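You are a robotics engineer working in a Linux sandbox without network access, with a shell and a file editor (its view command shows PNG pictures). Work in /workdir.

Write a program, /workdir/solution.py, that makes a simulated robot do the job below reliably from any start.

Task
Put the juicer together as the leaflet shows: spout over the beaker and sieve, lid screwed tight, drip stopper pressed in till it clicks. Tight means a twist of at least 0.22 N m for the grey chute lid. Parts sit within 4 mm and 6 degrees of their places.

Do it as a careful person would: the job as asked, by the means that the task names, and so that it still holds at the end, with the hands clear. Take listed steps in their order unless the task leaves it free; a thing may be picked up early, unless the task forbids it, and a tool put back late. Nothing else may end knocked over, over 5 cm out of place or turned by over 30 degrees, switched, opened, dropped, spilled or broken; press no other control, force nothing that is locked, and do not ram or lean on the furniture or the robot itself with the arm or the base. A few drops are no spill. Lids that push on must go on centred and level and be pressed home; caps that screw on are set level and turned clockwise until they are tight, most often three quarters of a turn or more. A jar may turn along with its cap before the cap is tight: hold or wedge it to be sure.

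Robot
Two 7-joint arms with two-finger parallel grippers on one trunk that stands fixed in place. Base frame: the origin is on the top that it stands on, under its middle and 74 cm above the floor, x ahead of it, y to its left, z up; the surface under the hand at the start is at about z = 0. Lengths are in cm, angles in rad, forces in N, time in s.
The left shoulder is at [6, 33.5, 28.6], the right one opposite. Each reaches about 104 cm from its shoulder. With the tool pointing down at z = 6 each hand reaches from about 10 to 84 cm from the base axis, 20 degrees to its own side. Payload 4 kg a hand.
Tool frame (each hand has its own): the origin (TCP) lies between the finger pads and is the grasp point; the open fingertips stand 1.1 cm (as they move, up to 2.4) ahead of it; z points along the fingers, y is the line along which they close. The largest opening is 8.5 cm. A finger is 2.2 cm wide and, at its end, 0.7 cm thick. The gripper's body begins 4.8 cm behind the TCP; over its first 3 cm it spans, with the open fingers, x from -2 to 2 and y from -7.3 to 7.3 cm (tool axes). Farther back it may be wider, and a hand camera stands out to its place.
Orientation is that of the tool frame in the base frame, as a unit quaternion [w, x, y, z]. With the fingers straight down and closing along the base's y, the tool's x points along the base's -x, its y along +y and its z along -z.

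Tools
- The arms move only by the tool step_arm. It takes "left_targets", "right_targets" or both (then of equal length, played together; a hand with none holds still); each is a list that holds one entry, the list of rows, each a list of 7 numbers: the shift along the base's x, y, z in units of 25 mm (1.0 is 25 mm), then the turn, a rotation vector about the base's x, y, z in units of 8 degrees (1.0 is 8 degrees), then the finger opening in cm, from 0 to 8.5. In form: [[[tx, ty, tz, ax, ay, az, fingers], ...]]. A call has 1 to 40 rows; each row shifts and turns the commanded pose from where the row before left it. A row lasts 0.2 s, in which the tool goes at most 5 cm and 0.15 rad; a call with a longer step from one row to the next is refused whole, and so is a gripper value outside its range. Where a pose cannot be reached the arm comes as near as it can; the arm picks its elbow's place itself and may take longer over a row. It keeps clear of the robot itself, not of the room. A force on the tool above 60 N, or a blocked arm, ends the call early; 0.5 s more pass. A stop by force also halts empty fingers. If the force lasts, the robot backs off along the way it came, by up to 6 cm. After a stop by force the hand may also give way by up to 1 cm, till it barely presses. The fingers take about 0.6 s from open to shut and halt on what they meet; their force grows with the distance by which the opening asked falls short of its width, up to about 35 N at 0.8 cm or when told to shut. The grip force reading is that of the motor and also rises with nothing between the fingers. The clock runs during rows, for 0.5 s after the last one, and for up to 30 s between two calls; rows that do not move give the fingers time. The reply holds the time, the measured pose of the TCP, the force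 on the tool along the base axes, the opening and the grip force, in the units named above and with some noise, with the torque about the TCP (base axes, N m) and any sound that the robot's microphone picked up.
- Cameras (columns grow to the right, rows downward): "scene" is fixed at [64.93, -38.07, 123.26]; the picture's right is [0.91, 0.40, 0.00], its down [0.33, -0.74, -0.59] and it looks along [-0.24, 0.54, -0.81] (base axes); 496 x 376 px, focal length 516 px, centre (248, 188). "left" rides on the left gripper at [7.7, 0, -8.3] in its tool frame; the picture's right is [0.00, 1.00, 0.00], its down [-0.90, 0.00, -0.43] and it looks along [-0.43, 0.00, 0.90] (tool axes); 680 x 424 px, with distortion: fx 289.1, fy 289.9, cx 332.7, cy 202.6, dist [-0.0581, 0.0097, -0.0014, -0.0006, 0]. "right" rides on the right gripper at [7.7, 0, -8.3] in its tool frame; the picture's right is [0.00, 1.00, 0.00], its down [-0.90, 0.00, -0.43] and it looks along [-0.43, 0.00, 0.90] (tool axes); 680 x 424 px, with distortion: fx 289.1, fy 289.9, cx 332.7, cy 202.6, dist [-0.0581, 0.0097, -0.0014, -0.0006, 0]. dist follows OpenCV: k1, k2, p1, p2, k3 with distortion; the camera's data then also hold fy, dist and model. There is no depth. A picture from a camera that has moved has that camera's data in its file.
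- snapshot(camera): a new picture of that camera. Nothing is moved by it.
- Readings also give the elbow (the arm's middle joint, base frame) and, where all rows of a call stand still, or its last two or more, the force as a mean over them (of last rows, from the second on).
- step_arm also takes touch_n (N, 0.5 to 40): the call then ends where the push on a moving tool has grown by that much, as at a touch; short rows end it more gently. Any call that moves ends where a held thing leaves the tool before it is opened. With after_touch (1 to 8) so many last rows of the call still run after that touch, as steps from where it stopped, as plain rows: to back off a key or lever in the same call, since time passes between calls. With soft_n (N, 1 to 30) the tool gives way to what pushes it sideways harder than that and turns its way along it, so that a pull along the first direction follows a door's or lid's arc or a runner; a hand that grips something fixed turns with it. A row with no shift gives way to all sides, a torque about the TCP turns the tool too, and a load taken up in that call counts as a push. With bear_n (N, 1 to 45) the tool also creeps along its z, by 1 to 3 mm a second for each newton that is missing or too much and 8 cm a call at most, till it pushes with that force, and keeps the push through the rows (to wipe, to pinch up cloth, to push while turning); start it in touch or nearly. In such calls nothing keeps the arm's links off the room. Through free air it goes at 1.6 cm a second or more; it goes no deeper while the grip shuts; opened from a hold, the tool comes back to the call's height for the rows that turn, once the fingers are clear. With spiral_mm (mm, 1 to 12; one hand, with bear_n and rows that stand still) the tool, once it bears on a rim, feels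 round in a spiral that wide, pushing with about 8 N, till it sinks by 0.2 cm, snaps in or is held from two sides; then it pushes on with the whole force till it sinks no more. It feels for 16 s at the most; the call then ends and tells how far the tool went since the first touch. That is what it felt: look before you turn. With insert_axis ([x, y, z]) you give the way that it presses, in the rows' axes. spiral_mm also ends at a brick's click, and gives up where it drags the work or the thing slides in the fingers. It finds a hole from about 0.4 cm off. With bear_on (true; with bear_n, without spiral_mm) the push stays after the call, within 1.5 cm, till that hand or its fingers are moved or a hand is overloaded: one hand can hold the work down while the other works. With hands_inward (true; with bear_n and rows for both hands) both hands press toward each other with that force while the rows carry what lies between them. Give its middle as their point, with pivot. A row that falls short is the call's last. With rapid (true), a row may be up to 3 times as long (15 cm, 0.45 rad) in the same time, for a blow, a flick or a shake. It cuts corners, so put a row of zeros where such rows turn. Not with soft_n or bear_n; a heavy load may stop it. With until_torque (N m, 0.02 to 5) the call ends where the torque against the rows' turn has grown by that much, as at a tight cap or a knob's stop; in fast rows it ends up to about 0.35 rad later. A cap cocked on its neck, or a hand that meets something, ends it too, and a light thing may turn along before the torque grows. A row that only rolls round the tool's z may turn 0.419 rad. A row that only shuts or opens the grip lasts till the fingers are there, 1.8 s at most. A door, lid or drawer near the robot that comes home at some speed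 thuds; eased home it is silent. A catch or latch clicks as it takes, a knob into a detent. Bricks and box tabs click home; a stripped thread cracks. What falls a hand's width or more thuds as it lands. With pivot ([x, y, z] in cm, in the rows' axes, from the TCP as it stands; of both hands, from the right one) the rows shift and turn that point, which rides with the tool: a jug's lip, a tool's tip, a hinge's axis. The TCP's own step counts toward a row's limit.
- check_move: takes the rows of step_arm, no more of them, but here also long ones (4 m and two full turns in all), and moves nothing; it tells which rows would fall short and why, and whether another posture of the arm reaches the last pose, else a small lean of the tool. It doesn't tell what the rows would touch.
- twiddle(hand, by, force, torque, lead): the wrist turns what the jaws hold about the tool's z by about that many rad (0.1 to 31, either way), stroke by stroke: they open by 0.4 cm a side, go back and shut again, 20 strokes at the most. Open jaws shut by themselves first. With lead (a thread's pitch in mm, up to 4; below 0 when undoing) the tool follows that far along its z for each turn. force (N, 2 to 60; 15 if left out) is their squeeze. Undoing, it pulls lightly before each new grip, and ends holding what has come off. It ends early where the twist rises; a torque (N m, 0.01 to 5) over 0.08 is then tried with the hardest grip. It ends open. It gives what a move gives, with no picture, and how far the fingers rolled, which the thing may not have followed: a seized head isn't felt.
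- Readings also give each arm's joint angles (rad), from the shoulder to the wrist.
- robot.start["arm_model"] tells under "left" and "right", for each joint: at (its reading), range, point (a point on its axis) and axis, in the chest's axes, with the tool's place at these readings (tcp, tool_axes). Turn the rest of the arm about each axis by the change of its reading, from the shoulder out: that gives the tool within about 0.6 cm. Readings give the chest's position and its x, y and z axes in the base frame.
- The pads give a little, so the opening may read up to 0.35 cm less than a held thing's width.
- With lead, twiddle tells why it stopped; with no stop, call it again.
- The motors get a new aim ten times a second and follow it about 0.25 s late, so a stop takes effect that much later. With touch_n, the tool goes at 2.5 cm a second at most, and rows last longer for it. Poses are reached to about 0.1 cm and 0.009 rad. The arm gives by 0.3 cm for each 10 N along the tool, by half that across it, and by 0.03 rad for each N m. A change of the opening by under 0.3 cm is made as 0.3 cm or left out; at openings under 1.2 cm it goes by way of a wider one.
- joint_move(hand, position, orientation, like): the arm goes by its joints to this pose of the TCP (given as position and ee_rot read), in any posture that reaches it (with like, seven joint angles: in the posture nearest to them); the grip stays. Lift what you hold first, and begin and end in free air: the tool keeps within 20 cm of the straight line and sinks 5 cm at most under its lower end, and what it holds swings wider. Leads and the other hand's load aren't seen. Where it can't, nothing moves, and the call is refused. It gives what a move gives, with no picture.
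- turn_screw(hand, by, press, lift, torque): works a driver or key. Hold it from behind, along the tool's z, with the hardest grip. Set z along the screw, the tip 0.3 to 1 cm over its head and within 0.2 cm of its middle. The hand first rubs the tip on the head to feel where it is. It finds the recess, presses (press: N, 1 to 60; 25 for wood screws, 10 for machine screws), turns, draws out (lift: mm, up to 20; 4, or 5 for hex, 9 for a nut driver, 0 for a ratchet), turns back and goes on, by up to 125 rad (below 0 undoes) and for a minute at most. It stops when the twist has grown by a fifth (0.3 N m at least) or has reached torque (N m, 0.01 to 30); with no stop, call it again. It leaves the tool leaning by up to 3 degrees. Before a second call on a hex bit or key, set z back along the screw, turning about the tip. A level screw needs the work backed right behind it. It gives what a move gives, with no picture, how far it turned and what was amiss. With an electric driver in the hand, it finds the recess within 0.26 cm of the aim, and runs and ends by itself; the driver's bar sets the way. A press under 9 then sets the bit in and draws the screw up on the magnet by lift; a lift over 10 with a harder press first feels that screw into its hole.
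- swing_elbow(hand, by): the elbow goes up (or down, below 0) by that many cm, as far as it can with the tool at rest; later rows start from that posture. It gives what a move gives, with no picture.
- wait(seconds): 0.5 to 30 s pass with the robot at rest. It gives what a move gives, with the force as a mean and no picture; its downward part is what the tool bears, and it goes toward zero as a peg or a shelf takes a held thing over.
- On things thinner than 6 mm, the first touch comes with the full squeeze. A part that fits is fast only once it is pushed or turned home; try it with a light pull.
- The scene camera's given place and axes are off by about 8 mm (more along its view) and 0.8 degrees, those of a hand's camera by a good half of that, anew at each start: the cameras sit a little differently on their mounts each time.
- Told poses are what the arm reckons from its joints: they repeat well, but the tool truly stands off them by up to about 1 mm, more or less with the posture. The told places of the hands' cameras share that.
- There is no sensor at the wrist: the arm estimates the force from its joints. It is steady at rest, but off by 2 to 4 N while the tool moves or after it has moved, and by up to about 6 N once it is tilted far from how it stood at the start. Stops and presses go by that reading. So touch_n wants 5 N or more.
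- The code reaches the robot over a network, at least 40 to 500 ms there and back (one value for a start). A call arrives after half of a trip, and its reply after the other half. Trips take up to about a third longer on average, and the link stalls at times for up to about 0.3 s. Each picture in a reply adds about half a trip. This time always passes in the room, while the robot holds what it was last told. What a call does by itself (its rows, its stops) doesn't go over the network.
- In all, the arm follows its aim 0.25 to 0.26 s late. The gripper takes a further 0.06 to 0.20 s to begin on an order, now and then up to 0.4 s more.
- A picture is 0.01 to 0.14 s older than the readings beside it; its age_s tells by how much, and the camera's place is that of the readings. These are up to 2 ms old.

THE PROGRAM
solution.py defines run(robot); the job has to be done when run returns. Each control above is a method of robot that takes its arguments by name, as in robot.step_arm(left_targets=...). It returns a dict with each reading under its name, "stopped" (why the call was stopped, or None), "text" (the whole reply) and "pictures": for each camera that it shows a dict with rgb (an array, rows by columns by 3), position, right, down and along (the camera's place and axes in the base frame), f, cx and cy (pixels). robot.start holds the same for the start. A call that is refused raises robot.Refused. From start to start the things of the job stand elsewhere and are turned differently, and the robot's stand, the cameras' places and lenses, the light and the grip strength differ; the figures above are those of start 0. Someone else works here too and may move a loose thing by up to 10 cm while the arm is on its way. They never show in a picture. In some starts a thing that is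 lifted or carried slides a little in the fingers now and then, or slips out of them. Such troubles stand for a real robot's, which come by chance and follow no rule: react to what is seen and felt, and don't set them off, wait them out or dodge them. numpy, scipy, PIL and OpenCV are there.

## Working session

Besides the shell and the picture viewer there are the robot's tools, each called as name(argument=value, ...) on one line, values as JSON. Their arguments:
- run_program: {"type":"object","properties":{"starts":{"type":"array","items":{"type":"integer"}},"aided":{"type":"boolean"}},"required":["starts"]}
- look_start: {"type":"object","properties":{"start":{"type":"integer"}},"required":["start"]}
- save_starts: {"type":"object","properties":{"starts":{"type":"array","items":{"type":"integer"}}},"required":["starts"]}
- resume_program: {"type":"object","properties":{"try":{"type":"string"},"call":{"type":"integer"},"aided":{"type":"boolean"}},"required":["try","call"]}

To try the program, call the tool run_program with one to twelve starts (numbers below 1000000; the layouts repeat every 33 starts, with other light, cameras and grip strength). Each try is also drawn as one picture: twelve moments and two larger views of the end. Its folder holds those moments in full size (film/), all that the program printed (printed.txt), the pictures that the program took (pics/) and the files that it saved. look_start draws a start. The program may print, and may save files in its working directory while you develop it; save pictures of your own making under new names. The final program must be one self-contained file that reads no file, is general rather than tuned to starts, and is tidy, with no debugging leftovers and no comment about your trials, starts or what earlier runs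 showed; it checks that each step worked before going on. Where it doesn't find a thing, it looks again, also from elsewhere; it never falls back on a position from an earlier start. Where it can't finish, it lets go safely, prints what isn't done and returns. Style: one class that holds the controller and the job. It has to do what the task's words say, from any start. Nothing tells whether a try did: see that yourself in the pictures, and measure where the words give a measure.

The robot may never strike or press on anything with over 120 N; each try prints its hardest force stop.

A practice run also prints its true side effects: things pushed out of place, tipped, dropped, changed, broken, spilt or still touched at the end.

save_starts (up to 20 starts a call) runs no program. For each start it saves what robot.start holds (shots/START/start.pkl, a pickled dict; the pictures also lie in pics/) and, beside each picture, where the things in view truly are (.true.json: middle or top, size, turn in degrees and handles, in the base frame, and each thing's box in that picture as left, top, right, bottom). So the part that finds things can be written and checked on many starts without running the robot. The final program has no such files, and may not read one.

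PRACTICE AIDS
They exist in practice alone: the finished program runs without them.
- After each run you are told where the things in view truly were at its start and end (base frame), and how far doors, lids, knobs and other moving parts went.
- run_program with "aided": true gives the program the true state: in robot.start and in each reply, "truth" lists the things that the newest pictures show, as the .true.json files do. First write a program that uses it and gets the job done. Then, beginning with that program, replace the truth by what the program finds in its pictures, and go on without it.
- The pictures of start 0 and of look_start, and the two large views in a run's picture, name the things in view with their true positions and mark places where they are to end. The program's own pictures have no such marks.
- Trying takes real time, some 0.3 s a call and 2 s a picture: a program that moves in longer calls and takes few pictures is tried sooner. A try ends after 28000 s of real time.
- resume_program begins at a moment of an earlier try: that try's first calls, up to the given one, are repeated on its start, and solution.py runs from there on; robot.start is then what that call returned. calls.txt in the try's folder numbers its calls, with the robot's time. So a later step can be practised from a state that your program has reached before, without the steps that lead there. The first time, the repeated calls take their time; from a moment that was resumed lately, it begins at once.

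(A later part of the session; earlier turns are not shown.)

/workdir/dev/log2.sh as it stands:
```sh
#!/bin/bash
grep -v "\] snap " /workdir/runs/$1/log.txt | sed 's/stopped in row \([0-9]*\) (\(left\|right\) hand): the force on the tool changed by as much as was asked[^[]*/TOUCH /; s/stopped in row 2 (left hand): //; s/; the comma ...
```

```bash
cd /workdir; dev/log2.sh 020_start113 250 | awk '/^stopper plan/{p=1} p' | head -52; echo; dev/log2.sh 020_start115 250 | awk '/^stopper plan/{p=1} /^seal plan/{p=0} p' | grep -v "^   fit" | tail -42
```

```text
stopper plan w 1.7 pen 0.00 take 0.06 [41.16 39.62  4.59] tilt 0 yaw -135 put 2.03 [23.76 26.4  16.96] tilt 0 yaw 136
  [93] 201s l  [41.21, 39.54, 15.52] yaw -134.8 tilt 0.3 F [-0.5, 0.5, -0.3] g 3.26 0.1 j4 2.01 j6 0.81 j7 -0.80  
   fit stopper moved [-0.05 -0.19  0.08] [41.12 39.43  1.11] tilt 0 yaw -135 [0.88]
  [95] 203s l  [41.03, 39.48, 6.97] yaw -135.0 tilt 0.3 F [-0.3, 0.4, -0.5] g 3.26 0.1 j4 2.12 j6 0.53 j7 -0.90  
   fit stopper moved [0.01 0.02 0.12] [41.12 39.44  1.23] tilt 0 yaw -135 [0.86 0.79]
  [97] 205s l {'touch_n': 8} [41.19, 39.46, 4.82] yaw -135.0 tilt 0.3 F [-1.0, 1.2, 0.8] g 3.26 0.0 j4 2.13 j6 0.46 j7 -0.92  
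  [98] 206s l  [41.18, 39.45, 4.83] yaw -134.8 tilt 0.5 F [-0.9, 1.5, 0.4] g 1.6 32.7 j4 2.14 j6 0.45 j7 -0.93  
   grip stopper [-0.02  0.02  0.  ] [-0.1 -0.2 -0. ]  above -12.18 true [0. 0. 0.] tilt 0 err [ 0.06 -0.02  0.03]
  [100] 208s l  [41.21, 39.47, 7.87] yaw -134.8 tilt 0.5 F [0.2, 0.2, -0.3] g 1.6 33.7 j4 2.12 j6 0.55 j7 -0.92  
  [101] 212s l  [23.77, 26.39, 18.75] yaw 135.4 tilt 0.3 F [0.9, 0.5, 1.0] g 1.63 32.7 j4 2.39 j6 0.86 j7 0.63  
   grip stopper [-0.03  0.02 -0.02] [-0.1 -0.  -0. ]  above 1.76 true [-0.1   0.08  0.02] tilt 0 err [ 0.08 -0.07  0.07]
   fit bowl moved [-0.15  0.03  0.  ] [23.53 35.03 10.94] tilt 0 yaw 0 [0.53]
  [103] 215s l {'touch_n': 7} [23.72, 26.28, 17.24] yaw 135.5 tilt 0.9 F [0.9, -1.7, 2.1] g 1.63 33.2 j4 2.43 j6 0.77 j7 0.59 TOUCH 
   grip stopper [-0.    0.01 -0.04] [0.1 0.1 0. ]  above 0.27 true [-0.03  0.1   0.01] tilt 1 err [ 0.06 -0.02  0.08]
  [105] 217s l  [23.73, 26.44, 17.22] yaw 135.5 tilt 0.9 F [0.4, 0.1, -0.2] g 2.45 0.1 j4 2.43 j6 0.78 j7 0.60  ['heard: thud']
  [106] 218s l  [23.66, 26.44, 24.29] yaw 135.5 tilt 1.0 F [-1.6, -0.3, -1.7] g 2.45 0.2 j4 2.26 j6 1.11 j7 0.75  
   fit stopper moved [ 0.3  -0.36  0.07] [23.97 25.92 13.47] tilt 1 yaw 135 [0.59]
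   fit stopper moved [-0.05 -0.38 -0.5 ] [23.62 25.9  13.18] tilt 10 yaw 135 [0.78]
   RESULT stopper False [-0.14 -0.5  -0.23] tilt 10 yaw 135 TRUE@107 [12.4, 29.1, 1.1] yaw 73.0 tilt 109 z [-0.4, 2.7]
>>> stopper: it does not sit right
  [108] 220s l  [23.68, 26.45, 24.26] yaw 135.5 tilt 0.9 F [-1.5, -0.5, -1.9] g 3.23 0.0 j4 2.26 j6 1.11 j7 0.75  
  [109] 221s l  [23.66, 26.43, 32.23] yaw 135.5 tilt 1.0 F [-0.5, 0.2, -1.5] g 3.23 0.1 j4 2.04 j6 1.41 j7 0.79  
  [110] check_move every row is in reach
stopper plan w 1.7 pen 0.55 take 0.64 [24.25 26.26 17.22] tilt 10 yaw -120 put 0.61 [23.76 26.4  17.51] tilt 0 yaw 121
   RESULT stopper False [-0.14 -0.5  -0.23] tilt 10 yaw -120 TRUE@110 [12.4, 29.1, 1.1] yaw 73.0 tilt 109 z [-0.4, 2.7]
  [111] 233s l  [24.3, 26.27, 28.19] yaw -119.6 tilt 10.2 F [1.5, -0.5, 1.8] g 3.23 0.0 j4 2.07 j6 1.41 j7 -0.80  
   fit stopper moved [ 0.06 -0.78 -0.01] [23.68 25.12 13.17] tilt 13 yaw -120 [0.5]
>>> stopper: it is no longer where it was
  [113] 235s l  [24.3, 26.26, 28.2] yaw -119.7 tilt 10.1 F [1.4, -0.5, 1.8] g 4.05 0.0 j4 2.07 j6 1.41 j7 -0.80  
  [114] 236s l  [24.27, 26.26, 35.99] yaw -119.6 tilt 10.0 F [-0.7, -0.8, -1.2] g 4.05 0.0 j4 1.85 j6 1.69 j7 -0.77  
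  [115] 239s l  [23.95, 31.6, 32.17] yaw -91.6 tilt 0.5 F [1.0, -2.1, -0.3] g 8.53 0.1 j4 2.04 j6 1.51 j7 -0.92  
  [117] 243s l  [28.97, 26.26, 32.17] yaw 177.9 tilt 0.4 F [0.4, 0.6, 1.3] g 8.53 0.1 j4 1.94 j6 1.36 j7 0.03  
  [119] 247s l  [23.51, 21.17, 32.19] yaw 88.2 tilt 0.2 F [-1.2, 0.0, 0.7] g 8.53 0.0 j4 1.99 j6 1.39 j7 1.30  
   guesses stopper 5s 0.66 [12.  29.1  0.7] t61 | 0.64 [12.  29.   0.7] t60 | 0.60 [12.5 29.   0.9] t93 | 0.09 [23.6 21.1  2.1] t0 TRUE@120 [12.4, 29.1, 1.1] yaw 73.0 tilt 109 z [-0.4, 2.7]
   guesses stopper 1s 0.66 [23.5 26.3 14. ] t22 | 0.59 [23.4 26.2 13.6] t31 | 0.58 [23.8 26.3 13.8] t27 | 0.27 [23.3 27.1 15.9] t30 TRUE@120 [12.4, 29.1, 1.1] yaw 73.0 tilt 109 z [-0.4, 2.7]
>>> stopper: the hand cannot get at it
  [121] 255s l  [23.51, 21.17, 32.19] yaw 88.3 tilt 0.2 F [-1.1, 0.0, 0.7] g 8.53 0.1 j4 1.99 j6 1.39 j7 1.30  
  [122] 256s l  [23.49, 21.17, 36.01] yaw 88.2 tilt 0.3 F [1.1, -1.3, -0.9] g 8.53 0.1 j4 1.88 j6 1.52 j7 1.32  
  [123] 259s l  [8.28, 16.69, 35.95] yaw 73.6 tilt 0.2 F [-0.2, -0.4, -2.6] g 8.53 0.0 j4 1.95 j6 1.70 j7 1.33  
  [125] 262s l  [19.11, 26.95, 24.18] yaw 163.4 tilt 0.2 F [0.5, 0.4, 0.1] g 8.53 0.1 j4 2.33 j6 1.26 j7 0.59  
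  [127] 266s l  [14.79, 38.6, 29.63] yaw -106.5 tilt 0.1 F [1.2, -1.2, -0.6] g 8.53 0.0 j4 2.22 j6 1.48 j7 -0.12  
   guesses stopper 3s 0.66 [22.  26.6  2.1] t0 | 0.64 [11.9 29.1  0.6] t61 | 0.60 [12.  29.1  0.7] t61 | 0.59 [12.5 29.1  0.9] t93 TRUE@128 [12.4, 29.1, 1.1] yaw 73.0 tilt 109 z [-0.4, 2.7]
>>> stopper: the hand cannot get at it
  [129] 270s l  [14.81, 38.59, 29.64] yaw -106.5 tilt 0.1 F [1.1, -1.2, -0.5] g 8.53 0.0 j4 2.22 j6 1.48 j7 -0.12  
  [130] 272s l  [14.75, 38.54, 35.96] yaw -106.6 tilt 0.1 F [1.3, -0.3, -0.9] g 8.53 0.0 j4 2.03 j6 1.68 j7 -0.12  
  [131] 274s l  [24.02, 31.63, 32.15] yaw -91.6 tilt 0.3 F [-0.3, 1.2, 0.0] g 8.53 0.1 j4 2.04 j6 1.66 j7 -0.54  
  [133] 278s l  [28.95, 26.25, 32.16] yaw 177.8 tilt 0.5 F [-0.8, 0.6, -0.3] g 8.53 0.1 j4 1.93 j6 1.43 j7 0.28  
  [135] 282s l  [23.53, 21.25, 32.21] yaw 88.4 tilt 0.1 F [1.2, -0.1, 1.1] g 8.53 0.1 j4 1.99 j6 1.42 j7 1.43  
   guesses stopper 4s 0.65 [11.9 29.1  0.5] t60 | 0.65 [11.9 29.1  0.5] t61 | 0.59 [12.4 29.   0.8] t93 | 0.14 [24.  21.4  1.3] t0 TRUE@136 [12.4, 29.1, 1.1] yaw 73.0 tilt 109 z [-0.4, 2.7]
   guesses stopper 1s 0.62 [23.5 26.4 13.9] t24 | 0.62 [23.5 26.3 14.1] t25 | 0.28 [23.4 25.4 16. ] t26 | 0.27 [23.3 27.1 15.9] t32 TRUE@136 [12.4, 29.1, 1.1] yaw 73.0 tilt 109 z [-0.4, 2.7]
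>>> stopper: the hand cannot get at it
  [137] 289s l  [23.54, 21.26, 32.21] yaw 88.4 tilt 0.1 F [1.2, -0.1, 1.0] g 8.53 0.0 j4 1.99 j6 1.42 j7 1.43  

stopper plan w 1.7 pen 0.00 take 0.06 [41.08 39.51  4.62] tilt 0 yaw -135 put 2.04 [23.68 26.34 16.93] tilt 0 yaw 136
  [93] 225s l  [41.12, 39.53, 15.63] yaw -135.4 tilt 0.1 F [-0.2, -1.2, 0.2] g 3.27 0.0 j4 2.02 j6 0.81 j7 -0.75  
  [95] 227s l  [40.89, 39.42, 6.85] yaw -135.0 tilt 0.2 F [0.3, -1.6, -0.5] g 3.27 0.0 j4 2.13 j6 0.52 j7 -0.84  
  [97] 230s l {'touch_n': 8} [41.16, 39.39, 4.73] yaw -135.0 tilt 0.5 F [0.3, -0.3, -0.8] g 3.27 0.1 j4 2.14 j6 0.44 j7 -0.87  
  [98] 231s l  [41.14, 39.41, 4.76] yaw -135.0 tilt 0.4 F [-0.5, 0.6, -2.3] g 1.59 30.5 j4 2.14 j6 0.44 j7 -0.87  
   grip stopper [-0.01  0.01  0.  ] [ 0.1 -0.1  0. ]  above -12.20 true [0. 0. 0.] tilt 1 err [-0.01 -0.06 -0.03]
  [100] 233s l  [41.11, 39.4, 7.73] yaw -135.0 tilt 0.5 F [-0.5, -0.2, 0.0] g 1.59 30.9 j4 2.12 j6 0.54 j7 -0.84  
  [101] 237s l  [23.73, 26.36, 18.79] yaw 135.8 tilt 0.3 F [-0.1, -1.2, -0.6] g 1.65 30.5 j4 2.39 j6 0.86 j7 0.58  
   grip stopper [0.05 0.04 0.  ] [ 0.  0. -0.]  above 1.82 true [-0.01  0.02  0.03] tilt 1 err [-0.03 -0.05 -0.  ]
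  [103] 241s l {'touch_n': 7} [23.63, 26.31, 17.33] yaw 135.0 tilt 0.9 F [0.1, -3.1, 2.1] g 1.65 31.2 j4 2.42 j6 0.79 j7 0.59 TOUCH 
   grip stopper [0.08 0.06 0.  ] [ 0.   0.1 -0. ]  above 0.37 true [0.01 0.03 0.07] tilt 0 err [-0.03 -0.06  0.04]
  [105] 244s l  [23.62, 26.41, 17.28] yaw 135.0 tilt 0.6 F [0.7, -0.3, 0.0] g 2.43 0.1 j4 2.43 j6 0.78 j7 0.57  
  [106] 245s l  [23.54, 26.36, 24.27] yaw 135.0 tilt 0.6 F [0.7, -0.2, 0.6] g 2.43 0.1 j4 2.26 j6 1.10 j7 0.70  
   RESULT stopper True [ 0.01 -0.09 -0.28] tilt 1 yaw 134 TRUE@107 [23.2, 26.6, 15.0] yaw 14.0 tilt 23 z [13.4, 16.6]
  [108] 249s l  [25.3, 39.85, 20.98] yaw 160.7 tilt 0.2 F [-0.5, 0.7, -0.5] g 1.65 0.0 j4 2.31 j6 0.95 j7 0.73  
  [109] 251s l {'touch_n': 8} [25.32, 39.76, 17.92] yaw 160.5 tilt 0.2 F [0.0, 0.1, 0.9] g 1.65 0.1 j4 2.38 j6 0.81 j7 0.71  
  [110] 252s l  [25.32, 39.8, 17.95] yaw 160.5 tilt 0.1 F [-0.8, 1.6, 0.9] g 0.51 28.8 j4 2.38 j6 0.81 j7 0.71  
  [111] 254s l {'bear_n': 18, 'bear_on': True} [25.36, 39.86, 17.9] yaw 160.5 tilt 0.1 F [-5.1, 2.9, 17.4] g 0.51 29.1 j4 2.38 j6 0.81 j7 0.71  
  [112] 258s r  [23.54, 26.3, 21.07] yaw 70.8 tilt 0.3 F [0.2, 1.1, -1.0] g 0.0 25.3 j4 0.90 j6 1.45 j7 2.88  
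  [113] 262s r {'touch_n': 6} [23.76, 26.31, 18.77] yaw 70.4 tilt 0.1 F [-1.1, 0.3, 0.8] g 0.0 25.4 j4 0.95 j6 1.39 j7 2.86 TOUCH 
  [114] 264s r {'bear_n': 20} [23.96, 26.45, 18.67] yaw 70.0 tilt 1.0 F [1.6, -1.4, 19.0] g 0.0 25.1 j4 0.96 j6 1.37 j7 2.85  
  [115] 266s r {'bear_n': 33} [24.52, 26.32, 18.35] yaw 70.2 tilt 1.1 F [7.3, -8.0, 29.1] g 0.0 25.1 j4 0.96 j6 1.36 j7 2.86  
  [116] 268s r {'bear_n': 45} [24.54, 26.14, 18.13] yaw 70.3 tilt 1.1 F [6.0, -16.4, 45.0] g 0.0 24.9 j4 0.98 j6 1.35 j7 2.86  
  [117] 270s r  [24.41, 25.99, 18.19] yaw 70.5 tilt 0.8 F [0.2, -2.0, 2.2] g 0.0 0.0 j4 0.98 j6 1.36 j7 2.86 stopped in row 6 (right hand): the force on the tool passed its limit at 62 N (the readings are from after the stop); the commanded pose is n
  [118] 274s r  [35.07, -25.02, 34.87] yaw 0.1 tilt 0.2 F [0.4, 1.7, -0.8] g 0.0 0.1 j4 1.74 j6 1.42 j7 2.89  ['stops so far: 1, the hardest at 62 N']
>>> stopper: the arm was stopped on its way
  [119] 275s l  [25.42, 39.78, 17.96] yaw 160.0 tilt 0.2 F [-0.3, -0.5, 0.8] g 1.41 0.1 j4 2.38 j6 0.81 j7 0.71  ['stops so far: 1, the hardest at 62 N']
  [120] 277s l  [25.38, 39.73, 26.05] yaw 160.1 tilt 0.3 F [0.0, 0.1, -0.4] g 1.41 0.1 j4 2.19 j6 1.15 j7 0.75  ['stops so far: 1, the hardest at 62 N']
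stopper plan w 1.7 pen 0.00 take 0.73 [23.69 26.3  16.93] tilt 0 yaw 120 put 2.04 [23.68 26.34 16.93] tilt 0 yaw 136
   RESULT stopper True [ 0.01 -0.04  0.  ] tilt 0 yaw 119 TRUE@120 [23.6, 26.4, 14.6] yaw 16.0 tilt 0 z [13.4, 15.8]
  [121] 280s l  [23.73, 26.33, 23.88] yaw 135.7 tilt 0.4 F [0.2, -0.7, -0.1] g 1.41 0.0 j4 2.26 j6 1.09 j7 0.65  ['stops so far: 1, the hardest at 62 N']
   RESULT stopper True [-0.14  0.08 -0.08] tilt 0 yaw 119 TRUE@122 [23.6, 26.4, 14.6] yaw 16.0 tilt 0 z [13.4, 15.8]
>>> stopper: in place
```

```bash
cd /workdir; ls; ls dev; wc -l dev/*.py solution.py; cat dev/mk2.sh; cat dev/log2.sh
```

```text
dev
pics
runs
shots
solution.py
start0
arm.py
cal005.npy
cal006.npy
dbg.py
dbg2.py
e1.py
e2.py
e3.py
e4.py
e5.py
e6.py
e7.py
geom.py
job0.py
job1.py
job2.py
lib.py
log.sh
log2.sh
m1.py
m2.py
m3.py
m4.py
m5.py
m6.py
meas.py
mk.sh
mk2.sh
mont.py
parts.py
parts_old.py
search.py
search_old.py
shapes0.py
tools.py
vis.py
vis_old.py
   116 dev/arm.py
    49 dev/dbg.py
    89 dev/dbg2.py
    14 dev/e1.py
    25 dev/e2.py
    31 dev/e3.py
    30 dev/e4.py
    13 dev/e5.py
    28 dev/e6.py
    32 dev/e7.py
   149 dev/geom.py
   244 dev/job0.py
   352 dev/job1.py
   514 dev/job2.py
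    45 dev/lib.py
    25 dev/m1.py
    31 dev/m2.py
    16 dev/m3.py
    14 dev/m4.py
    25 dev/m5.py
    26 dev/m6.py
    34 dev/meas.py
    14 dev/mont.py
    86 dev/parts.py
    84 dev/parts_old.py
   138 dev/search.py
   115 dev/search_old.py
    20 dev/shapes0.py
    42 dev/tools.py
   123 dev/vis.py
   123 dev/vis_old.py
  1216 solution.py
  3863 total
#!/bin/bash
# mk2.sh [script]: with a script, the logging wrapper is added
cd /workdir; cat dev/geom.py dev/vis.py dev/search.py dev/parts.py dev/arm.py dev/job2.py > solution.py
if [ -n "$1" ]; then cat dev/dbg2.py >> solution.py; python3 -c "import sys; print('SCRIPT =', repr(sys.argv[1]))" "$1" >> solution.py; fi
python3 -c "exec(open('solution.py').read())"
#!/bin/bash
grep -v "\] snap " /workdir/runs/$1/log.txt | sed 's/stopped in row \([0-9]*\) (\(left\|right\) hand): the force on the tool changed by as much as was asked[^[]*/TOUCH /; s/stopped in row 2 (left hand): //; s/; the commanded pose is now the measured one//; s/, .insert_axis.: \[0, 0, -1\]//' | cut -c1-${2:-260}
```

```bash
cd /workdir; cat dev/job2.py
```

```text
# ---------------------------------------------------------------- the job

class Setback(Exception):
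    """A step went wrong and has to be begun again."""


class Job:
    """Finds the juicer's parts with the left hand's camera and puts them together in the leaflet's order."""

    def __init__(self, robot):
        self.robot = robot
        self.reading = robot.start
        self.jaws = {"left": 8.5, "right": 8.5}
        self.mount = np.zeros(6)                # how the left camera sits off its told place
        self.white = np.zeros(3)                # the middle tone of the room
        self.where, self.homes, self.last_seen = {}, {}, {}
        self.held = self.hold = None            # the part in the fingers, and how it was meant to be taken
        self.grip = self.known_grip = None      # its pose in the tool frame: now, and after its last slide
        self.clicked = False

    # ------------------------------------------------------------ moving

    def tool(self, hand="left"):
        w, x, y, z = self.reading[hand + "_ee_rot"]
        return pose(self.reading[hand + "_position"], Rotation.from_quat([x, y, z, w]).as_matrix())

    def follow(self, path, hand="left", speed=4.0, jaws=None, rest=0, **options):
        """Moves through the poses at so many cm a row, then stands still for so many rows."""
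        if jaws is not None:
            self.jaws[hand] = jaws
        steps = []
        for frame, following in zip([self.tool(hand)] + path, path):
            step = step_between(frame, following)
            count = math.ceil(max(0.1, np.linalg.norm(step[:3]) / speed, np.linalg.norm(step[3:]) / 0.145))
            steps += [step / count] * count
        rows = [row_of(step, self.jaws[hand]) for step in steps + [np.zeros(6)] * rest]
        for first in range(0, len(rows), 40):
            self.reading = self.robot.step_arm(**{hand + "_targets": [rows[first:first + 40]]}, **options)
            stopped = self.reading["stopped"] or ""
            self.clicked |= "snap" in self.reading["text"] or "click" in self.reading["text"]
            if self.held:
                self.where[self.held] = self.tool() @ self.grip
                if "left the tool" in stopped or self.reading["left_opening"] < 0.5 * self.hold.width:
                    self.lose(self.held, "it slipped out of the fingers")
            if "left the tool" in stopped and len(path) == 1:
                # Nothing was held: the fingertips only came off what they pressed on.
                return self.follow(path, hand, speed, **options)
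            if stopped and not options:
                raise Setback("the arm was stopped on its way")
            if stopped:
                return

    def lose(self, name, why):
        self.last_seen[name] = apply(self.where.pop(name), SHAPES[name].middle)
        self.held = None
        raise Setback(why)

    def rise(self, by, speed=2.0):
        self.follow([shifted(self.tool(), UP * by)], speed=speed)

    def set_jaws(self, opening):
        self.follow([], jaws=opening, rest=1)

    def obstacles(self, but=None):
        return [apply(frame, SHAPES[name].edges[::2, 0]) for name, frame in self.where.items() if name != but]

    def roll(self):
        return math.degrees(self.reading["left_joint angles"][6]) + 155

    def travel(self, goal, jaws=None):
        """Takes the left hand and its load to the goal, over whatever stands on the way."""
        path = arc(self.tool(), goal, self.roll())
        hand = make_shape(boxes=gripper_boxes(self.jaws["left"]), step=3.0).edges[:, 0]
        if self.held:
            hand = np.vstack([hand, apply(self.grip, SHAPES[self.held].edges[::8, 0])])
        others = np.vstack([points[::3] for points in self.obstacles(self.held)] + [np.zeros((1, 3))])
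        ground = BOARD + 9 * (len(self.where) < len(SHAPES))
        floors = []
        for frame in path:
            body = apply(frame, hand)
            near = np.linalg.norm(body[:, None, :2] - others[:, :2], axis=2) < 4.5
            tops = np.maximum(np.where(near, others[:, 2], 0).max(1), ground)
            floors.append(frame[2, 3] + max(0.0, (tops + 2 - body[:, 2]).max()))
        heights = np.minimum(np.maximum.accumulate(floors), np.maximum.accumulate(floors[::-1])[::-1])
        heights = np.maximum(heights, np.maximum(np.r_[heights[1:], 0], np.r_[0, heights[:-1]]))
        for frame, height in zip(path, heights):
            frame[2, 3] = height
        self.follow(path + [goal], jaws=jaws)
        if np.linalg.norm(step_between(self.tool(), goal) * (1, 1, 1, 10, 10, 10)) > 1.8:
            raise Setback("the arm fell short")

    def within_reach(self, *goals):
        path, roll = [self.tool()], self.roll()
        for goal in goals:
            path += arc(shifted(path[-1], UP * 6), shifted(goal, UP * 6), roll)[::-3][::-1] + [goal]
            roll = posture(goal)[2]
        rows = [row_of(step_between(*pair), self.jaws["left"]) for pair in zip(path, path[1:])]
        try:
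            return "fall short" not in self.robot.check_move(left_targets=[rows])["text"]
        except self.robot.Refused:
            return False

    # ------------------------------------------------------------ seeing

    def look(self):
        picture = self.robot.snapshot(camera="left")["pictures"]["left"]
        return make_view(picture, self.tool(), min(8.5, self.reading["left_opening"]))

    def look_from(self, tool):
        self.travel(tool, jaws=8.5)
        return self.look()

    def camera(self, view):
        return nudged(view.told, self.mount)

    def blockers(self, but):
        return [(SHAPES[name], frame) for name, frame in self.where.items() if name != but]

    def refine(self, views, name, frame, shift, rise, tilt, spin, spreads=(4, 2.5, 1.5, 1.0, 0.7)):
        """The thing's pose near this one that fits the views best, and the share of its outline found in each."""
        shape, others = SHAPES[name], self.blockers(name)
        middle = pose(apply(frame, shape.middle * UP))
        spin = 1e-4 if shape.is_round and abs(frame[2, 2]) > 0.9 else spin

        def place(x):
            return nudged(middle, x) @ inverse(middle) @ frame

        x, shares = fit(lambda x: [(view, self.camera(view), shape, place(x), others) for view in views],
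                        (shift, shift, rise, tilt, tilt, spin), spreads)
        return place(x), shares

    def colours_on(self, view, name, frame, points):
        """The tones at those of a thing's points that the view shows."""
        camera, points = self.camera(view), apply(frame, points)
        pixels = project(view, apply(inverse(camera), points))
        shown = within(view, pixels) & unhidden(points, camera[:3, 3], [(view.hand, view.tool)] + self.blockers(name))
        return tones(sample(view.smooth, pixels[None])[0][shown]) - self.white if shown.any() else np.zeros((0, 3))

    def evidence(self, views, name, frame, shares):
        """From 0 to 1, how well outline and colour bear out that the thing is there."""
        total, weight = 0.0, 0.1
        for view, share in zip(views, shares):
            points = surface(SHAPES[name], apply(inverse(frame), self.camera(view)[:3, 3]))
            alike = likeness(self.colours_on(view, name, frame, points), COLOURS[name])
            if len(alike):
                total += len(alike) / len(points) * share * min(1.0, np.sort(alike)[len(alike) // 3:].mean() / 0.55)
                weight += len(alike) / len(points)
        return total / weight

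    def guesses(self, views, name, poses, centres, rise=0.4, tilt=1e-4):
        """The likeliest poses of a thing, each with its evidence; in doubt, it is upright."""
        balanced = [(view, self.camera(view), tones(view.smooth) - self.white) for view in views]
        found = []
        for frame in candidates(balanced, SHAPES[name], COLOURS[name], poses, centres, 0.375):
            frame, shares = self.refine(views, name, frame, 1.0, rise, max(tilt, 0.04 * (tilt_of(frame) > 6)), 0.2,
                                        (3, 2, 1.2))
            found.append((self.evidence(views, name, frame, shares) * (1 - tilt_of(frame) / 2000), name, frame))
        return found

    def accept(self, guesses, least=0.27):
        """Believes the guesses with enough evidence, the best first, unless their place is taken."""
        for score, name, frame in sorted(guesses, key=lambda guess: -guess[0]):
            if score < least or name in self.where:
                continue
            hosted = name in self.homes and np.linalg.norm((frame - self.seat(name))[:2, 3]) < 4
            if hosted or not any(overlap((SHAPES[name], frame), other) for other in self.blockers(name)):
                self.where[name] = frame
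                self.homes.setdefault(name, frame)

    def survey(self, attempt):
        """Pictures of the whole work top, from other places at each attempt."""
        ahead, yaw, lean = ((27, 180, 16), (36, -135, 10), (32, 135, 10))[attempt % 3]
        return [self.look_from(viewpoint((ahead, y, 0), 44, yaw, lean)) for y in (65, 35, 5)]

    def find_base(self, views):
        """Finds the base and, by the orange ring, its beaker side."""
        self.accept(self.guesses(views, "base", [upright((0, 0, 0), yaw) for yaw in range(0, 180, 20)], TILES))
        if "base" not in self.where:
            raise Setback("it is not to be seen")
        rim = [apply(upright((0, -10, 1.02), angle), (2.94, 0, 0)) for angle in range(0, 360, 10)]

        def orange(frame):
            seen = np.vstack([self.colours_on(view, "base", frame, rim) for view in views])
            return (seen[:, 0] - seen[:, 1]).sum() / (len(seen) + 10)

        self.where["base"] = max((self.where["base"] @ upright((0, 0, 0), yaw) for yaw in (0, 180)), key=orange)

    def calibrate(self):
        """Looks at the base from five sides, to learn both its pose and how the camera sits on the hand."""
        base = self.where["base"]
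        top = apply(base, (0, 0, 10))
        views = [self.look_from(viewpoint(top, distance, bearing(top) - roll, lean)) for distance, roll, lean in
                 ((25, 265, -5), (22, 185, -35), (32, 185, -5), (24, 115, -5), (24, 50, 30))]

        def place(x):
            return nudged(base, np.r_[x[6:9], 0, 0, x[9]])

        x, shares = fit(lambda x: [(view, nudged(view.told, x[:6]), SHAPES["base"], place(x), []) for view in views],
                        [0.4] * 3 + [0.01] * 3 + [1, 1, 1, 0.05], (8, 6, 4, 2.5, 1.5, 1, 0.7, 0.7))
        if shares.min() < 0.5:
            self.lose("base", "it does not look the same from all sides")
        self.mount, self.where["base"] = x[:6], place(x)

    def take_stock(self, attempt):
        self.follow([PARKED], "right")
        views = self.survey(attempt)
        self.white = np.median(np.vstack([tones(view.smooth)[~blind(view)] for view in views]), 0)
        self.where, self.homes = {}, {}
        self.find_base(views)
        self.calibrate()
        self.accept([guess for name in LEAFLET
                     for guess in self.guesses(views, name, standing_poses(SHAPES[name]), TILES, 0.1)])

    def look_round(self, point):
        """Pictures of a place from three sides."""
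        views, others = [], self.obstacles()
        for roll in sorted((70, 160, 250), reverse=self.roll() > 160):
            tools = [viewpoint(point, distance, bearing(point) - roll, lean)
                     for distance in (30, 35, 41, 48) for lean in (0, 12)]
            clear = [tool for tool in tools if strain(shifted(tool, -3 * UP), 8.5, others) < 3]
            views += [self.look_from(tool) for tool in clear[:1]]
        return views

    def find(self, name, attempt):
        """Looks for a part, standing or fallen: round where it was last seen, on its seat, then everywhere."""
        shape, seat, found = SHAPES[name], self.seat(name), []
        if name in self.last_seen:
            point = self.last_seen[name] * (1, 1, 0) + UP * BOARD
            over_seat = np.linalg.norm((point - seat[:3, 3])[:2]) < 7
            views = self.look_round(seat[:3, 3] if over_seat else point)
            found += self.guesses(views, name, resting_poses(shape), TILES[np.linalg.norm(TILES - point, axis=1) < 15])
            if over_seat:
                poses = [pose((0, 0, 0), seat[:3, :3]) @ frame for frame in cocked_poses(shape)]
                levels = seat[:3, 3] + np.linspace(0, LEAFLET[name].entry + 0.5, 4)[:, None] * UP
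                found += self.guesses(views, name, poses, levels, tilt=0.12)
            self.accept(found, 0.55)
        if name not in self.where:
            self.accept(found + self.guesses(self.survey(attempt), name, resting_poses(shape), TILES))
        if name not in self.where:
            raise Setback("it is not to be seen")

    def confirm(self, name, views):
        """Makes sure that the part still is where it was seen, and measures it from near by."""
        frame, rise = self.where[name], 0.15
        over_board = (frame - self.where["base"])[2, 3]
        if tilt_of(frame) < 1 and abs(over_board) < 0.25 and name != "stopper":
            frame, rise = shifted(frame, -UP * over_board), 0.05
        frame, shares = self.refine(views, name, frame, 1.0, rise, 0.04 if tilt_of(frame) > 1 else 1e-4, 0.1)
        if shares.min() < 0.42 or self.evidence(views, name, frame, shares) < 0.33:
            self.lose(name, "it is no longer where it was")
        self.where[name] = frame

    def sense_grip(self, fresh=False):
        """Looks how the held part lies in the fingers now; unless freshly taken, it may have slid or swung."""
        view, name = self.look(), self.held
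        shape, camera, others = SHAPES[name], self.camera(view), self.blockers(name)
        pads = pose(UP * (fingertip(self.hold.width) - 0.8))
        curve = np.array([0, 0, 0, 0, 0, 1 / self.known_grip[1, 3] if LEAFLET[name].wall else 0])

        def grip(x):
            return nudged(pads, x + x[0] * curve) @ inverse(pads) @ self.known_grip

        def scene(x):
            return [(view, camera, shape, view.tool @ grip(x), others)]

        best, (share,) = fit(scene, (0.1, 0.08, 0.04, 0.005, 0.007, 0.01))
        moved, start = fresh, best
        if not fresh:
            scores = match(view, camera, shape, view.tool @ np.array([grip(x) for x in SLIDES]))
            for pitch, margin in ((0.007, 0.09), (0.1, 0.15)):
                rough = SLIDES[np.argmax(scores * (np.abs(SLIDES[:, 4]) < 3 * pitch))]
                fits = [fit(scene, (0.5, 0.1, 0.5, 0.015, pitch, 0.02), start=x) for x in (start, rough)]
                slid, (better,) = max(fits, key=lambda result: result[1])
                if better > share + margin:
                    best, share, moved = slid, better, True
        self.grip = grip(best)
        self.where[name] = view.tool @ self.grip
        if moved:
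            self.known_grip = self.grip
        return view

    def seat(self, name):
        return self.where[LEAFLET[name].host] @ pose(LEAFLET[name].seat)

    def above_seat(self, name):
        return (self.where[name] - self.seat(name))[2, 3]

    def is_seated(self, name, play):
        error = inverse(self.seat(name)) @ self.where[name]
        period = 360 / LEAFLET[name].spins
        twist = 0 if SHAPES[name].is_round else (yaw_of(error) + period / 2) % period - period / 2
        return np.linalg.norm(error[:2, 3]) < 0.45 and error[2, 3] < play and max(tilt_of(error), abs(twist)) < 5.5

    def check(self, name, tool, play):
        """Looks from this pose whether the part is on its seat, or at most so far above it."""
        if np.linalg.norm(step_between(self.tool(), tool)) > 2:
            self.travel(tool)
        views, expected = [self.look()], shifted(self.where[name], -UP * self.above_seat(name))
        frame, (share,) = self.refine(views, name, expected, 0.3, 0.15, 0.02, 0.05)
        loose, (better,) = self.refine(views, name, self.where[name], 0.5, 0.5, 0.12, 0.1)
        self.where[name] = loose if better > share + 0.1 else frame
        if max(share, better) < 0.45:
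            self.lose(name, "it is not on its seat")
        if not self.is_seated(name, play):
            raise Setback("it does not sit right")
        error = inverse(self.seat(name)) @ self.where[name]
        self.where[name] = self.seat(name) @ upright(error[:3, 3] * (0.5, 0.5, 0), yaw_of(error))

    # ------------------------------------------------------------ handling

    def plan(self, name, target):
        """The easiest way to bring the part to the target: its pose and the target's, as spun, and the hold."""
        others, lying = self.obstacles(name), tilt_of(self.where[name]) > 6
        spins = [upright((0, 0, 0), yaw) for yaw in np.arange(LEAFLET[name].spins) * 360 / LEAFLET[name].spins]

        def easiest(frame, hold, opening):
            tools = [frame @ spin @ hold.tool for spin in spins]
            costs = [strain(tool, opening, others) + (tool[2, 1] / 0.15) ** 2
                     if abs(tool[2, 1]) < 0.4 and tool[2, 2] < -0.3 else np.inf for tool in tools]
            return min(costs), frame @ spins[np.argmin(costs)]

        plans = []
        for hold in holds(name, lying):
            take, start = easiest(self.where[name], hold, hold.gap)
            if take < 60:
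                put, end = easiest(target, hold, hold.width + 0.8)
                plans.append((take + put + hold.penalty, start, end, hold))
        for cost, start, end, hold in sorted(plans, key=lambda entry: entry[0])[:12]:
            if cost < 80 and (not lying or self.within_reach(start @ hold.tool, end @ hold.tool)):
                return start, end, hold
        self.lose(name, "the hand cannot get at it")

    def fetch(self, name, hold):
        """Looks at the part twice on the way down, takes it and lifts it."""
        self.travel(shifted(self.where[name] @ hold.tool, UP * 11), jaws=hold.gap)
        views = [self.look()]
        self.confirm(name, views)
        tips = apply(self.where[name] @ hold.tool, [(x, 0, fingertip(hold.width)) for x in (-1.1, 1.1)])
        clear = apply(self.where[name], SHAPES[name].edges[:, 0])[:, 2].max() - tips[:, 2].min() + 1
        self.follow([shifted(self.where[name] @ hold.tool, UP * clear)], speed=2.5)
        views.append(self.look())
        self.confirm(name, views)
        taking = self.where[name] @ hold.tool
        self.follow([shifted(taking, UP * (clear - 0.3)), taking], speed=0.5, touch_n=8)
        if (self.tool() - taking)[2, 3] > 0.4:
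            self.lose(name, "something is in the way of the fingers")
        self.set_jaws(hold.width - 0.4 if name == "seal" else 0)
        squash = hold.width - self.reading["left_opening"]
        if not -0.3 < squash < (1.7 if name == "seal" else 0.55 * min(1.0, hold.width)):
            self.set_jaws(hold.gap)
            self.lose(name, "the fingers missed it")
        self.held, self.hold = name, hold
        self.grip = self.known_grip = inverse(self.tool()) @ self.where[name]
        self.grip[1, 3] = inverse(hold.tool)[1, 3]
        if name != "seal":
            self.sense_grip(fresh=True)
        self.rise(3, speed=1)

    def carrying(self, frame, height):
        """The tool pose that has the held part so far above this pose."""
        return shifted(frame, UP * height) @ inverse(self.grip)

    def insert(self, name, spin):
        """Lines the held part up over its seat by eye and lowers it, feeling round for the way in if it must."""
        step, seat = LEAFLET[name], self.seat(name) @ spin
        hover = step.entry + 0.9
        self.travel(self.carrying(seat, 4.4 if name == "seal" else hover))
        if name == "seal":
            # It squashes in a firm grip, so it gets one only when it is round the shaft.
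            self.follow([self.carrying(seat, hover)], speed=0.4, touch_n=7)
            self.set_jaws(0)
        self.clicked = False
        for _ in range(6):
            view = self.sense_grip()
            host, (share,) = self.refine([view], step.host, self.where[step.host], 0.1, 0.01, 0.001,
                                         0.01 if step.host == "bowl" else 0.001, (2.5, 1.5, 1, 0.7))
            seat = (host if share > 0.45 else self.where[step.host]) @ pose(step.seat) @ spin
            error = step_between(self.tool(), self.carrying(seat, hover))
            if np.linalg.norm(error[:3]) > 0.35 or np.linalg.norm(error[3:]) > 0.03:
                self.follow([self.carrying(seat, hover)], speed=0.5, touch_n=7)
                continue
            self.follow([self.carrying(seat, hover), self.carrying(seat, -0.4)], speed=0.3, touch_n=7)
            if self.above_seat(name) > step.play:
                self.follow([], rest=2, bear_n=15 if name == "seal" else 10, spiral_mm=3, insert_axis=[0, 0, -1])
            self.sense_grip()
            if self.above_seat(name) <= step.play:
                return
            self.follow([self.carrying(seat, hover)], speed=1.5)
        raise Setback("it does not go in")

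    def release(self):
        self.held = None
        self.set_jaws(min(8.5, max(0.6, self.hold.width - 0.1, self.reading["left_opening"]) + 0.8))

    def put_back(self, home):
        """Stands the held part down where it stood at first."""
        self.travel(self.carrying(home, 3))
        self.sense_grip()
        self.follow([self.carrying(home, 2), self.carrying(home, -0.5)], speed=0.3, touch_n=6)
        self.where[self.held] = home
        self.release()
        self.rise(7)

    def press_seal(self):
        """Presses the seal down with a fingertip on either side of the hub."""
        home = tips_at(apply(self.seat("seal"), UP * SHAPES["seal"].top), self.tool()[:3, :3], 2.3)
        self.follow([shifted(home, UP * 4)], jaws=2.3, rest=3)
        self.follow([shifted(home, UP * 1.5), shifted(home, -UP * 0.3)], speed=0.4, touch_n=6)
        self.follow([], rest=5, bear_n=45)
        self.rise(7)

    def press_stopper(self):
        """The left hand holds the bowl down by its far wall, lest it tip, while the right one presses."""
        bowl = self.where["bowl"]
        far = bowl @ upright((0, 0, 0), -20)
        pinch = far @ tips_at((0, LEAFLET["bowl"].wall, 4.6), tool_axes(180), 0.5)
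        home = bowl @ tips_at(LEAFLET["stopper"].seat + UP * SHAPES["stopper"].top, tool_axes(70), 0)
        aside = shifted(home, bowl[:3, :3] @ (4, -18, 12))
        self.travel(shifted(pinch, UP * 3), jaws=1.6)
        self.follow([pinch], speed=0.5, touch_n=8)
        self.set_jaws(0)
        if self.reading["left_opening"] < 0.25:
            raise Setback("the fingers missed the bowl's wall")
        self.follow([], rest=4, bear_n=18, bear_on=True)
        try:
            self.follow([aside, shifted(home, UP * 3)], "right", jaws=0)
            self.follow([shifted(home, -UP * 0.3)], "right", speed=0.3, touch_n=6)
            for force in (20, 33, 45):
                if not self.clicked:
                    self.follow([], "right", rest=6, bear_n=force)
            if not self.clicked:
                self.follow([shifted(self.tool("right"), -UP * 1.6)], "right", speed=0.15, rest=4)
        finally:
            self.follow([shifted(home, UP * 6), aside, PARKED], "right")
        self.set_jaws(1.6)
        self.rise(4)
        if not self.clicked:
            raise Setback("it does not click")

    def screw_lid(self, taking):
        """Turns the lid clockwise by its chute until the twist is well above what counts as tight."""
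        self.follow([taking], speed=1, jaws=LEAFLET["lid"].width + 1.6, touch_n=8)
        self.reading = self.robot.twiddle(hand="left", by=12, force=30, torque=0.32, lead=4)
        self.jaws["left"] = self.reading["left_opening"]
        tight = "torque asked for" in (self.reading["stopped"] or "")
        self.rise(7)
        if not tight:
            raise Setback("it is not tight")

    # ------------------------------------------------------------ the steps

    def put_on(self, name, attempt):
        step = LEAFLET[name]
        if name not in self.where:
            self.find(name, attempt)
        if step.stands and tilt_of(self.where[name]) > 6:
            self.where[name], home, hold = self.plan(name, self.homes[name])
            self.fetch(name, hold)
            self.put_back(home)
        self.where[name], end, hold = self.plan(name, self.seat(name))
        if not self.is_seated(name, step.play):
            self.fetch(name, hold)
            self.insert(name, inverse(self.seat(name)) @ end)
            self.release()
            self.rise(7)
        above = shifted(end @ hold.tool, UP * 7)
        self.check(name, above, step.play + 0.3)
        if name == "seal":
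            self.press_seal()
        elif name == "stopper" and not self.clicked:
            self.press_stopper()
        elif name == "lid":
            self.screw_lid(shifted(end @ hold.tool, UP * 0.45))
        else:
            return
        self.check(name, above, 0.35)

    def clear_hand(self):
        """Gets the left hand empty and up out of the way."""
        if self.held:
            self.rise(3)
            home, others = self.homes[self.held], self.obstacles(self.held)
            spins = np.arange(LEAFLET[self.held].spins) * 360 / LEAFLET[self.held].spins
            self.put_back(min((home @ upright((0, 0, 0), yaw) for yaw in spins),
                              key=lambda frame: strain(self.carrying(frame, 0), self.hold.gap, others)))
        else:
            self.set_jaws(min(8.5, max(self.jaws["left"], self.reading["left_opening"] + 0.8, 1.4)))
            self.rise(min(8.0, max(0.0, 36 - self.tool()[2, 3])))

    def persist(self, what, action, attempts):
        """Tries a step until it works, and tells whether it did."""
        for attempt in range(attempts):
            try:
                if attempt:
                    self.clear_hand()
                action(attempt)
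                return True
            except (Setback, self.robot.Refused) as why:
                print(f"{what}: {why}")
        return False

    def run(self):
        left = list(LEAFLET)
        if self.persist("base", self.take_stock, 4):
            while left and self.persist(left[0], lambda attempt: self.put_on(left[0], attempt), 7):
                print(f"{left.pop(0)}: in place")
        self.persist("hands", lambda _: self.clear_hand(), 3)
        print("Not done: " + ", ".join(left) if left else "The juicer is put together.")


def run(robot):
    Job(robot).run()
```

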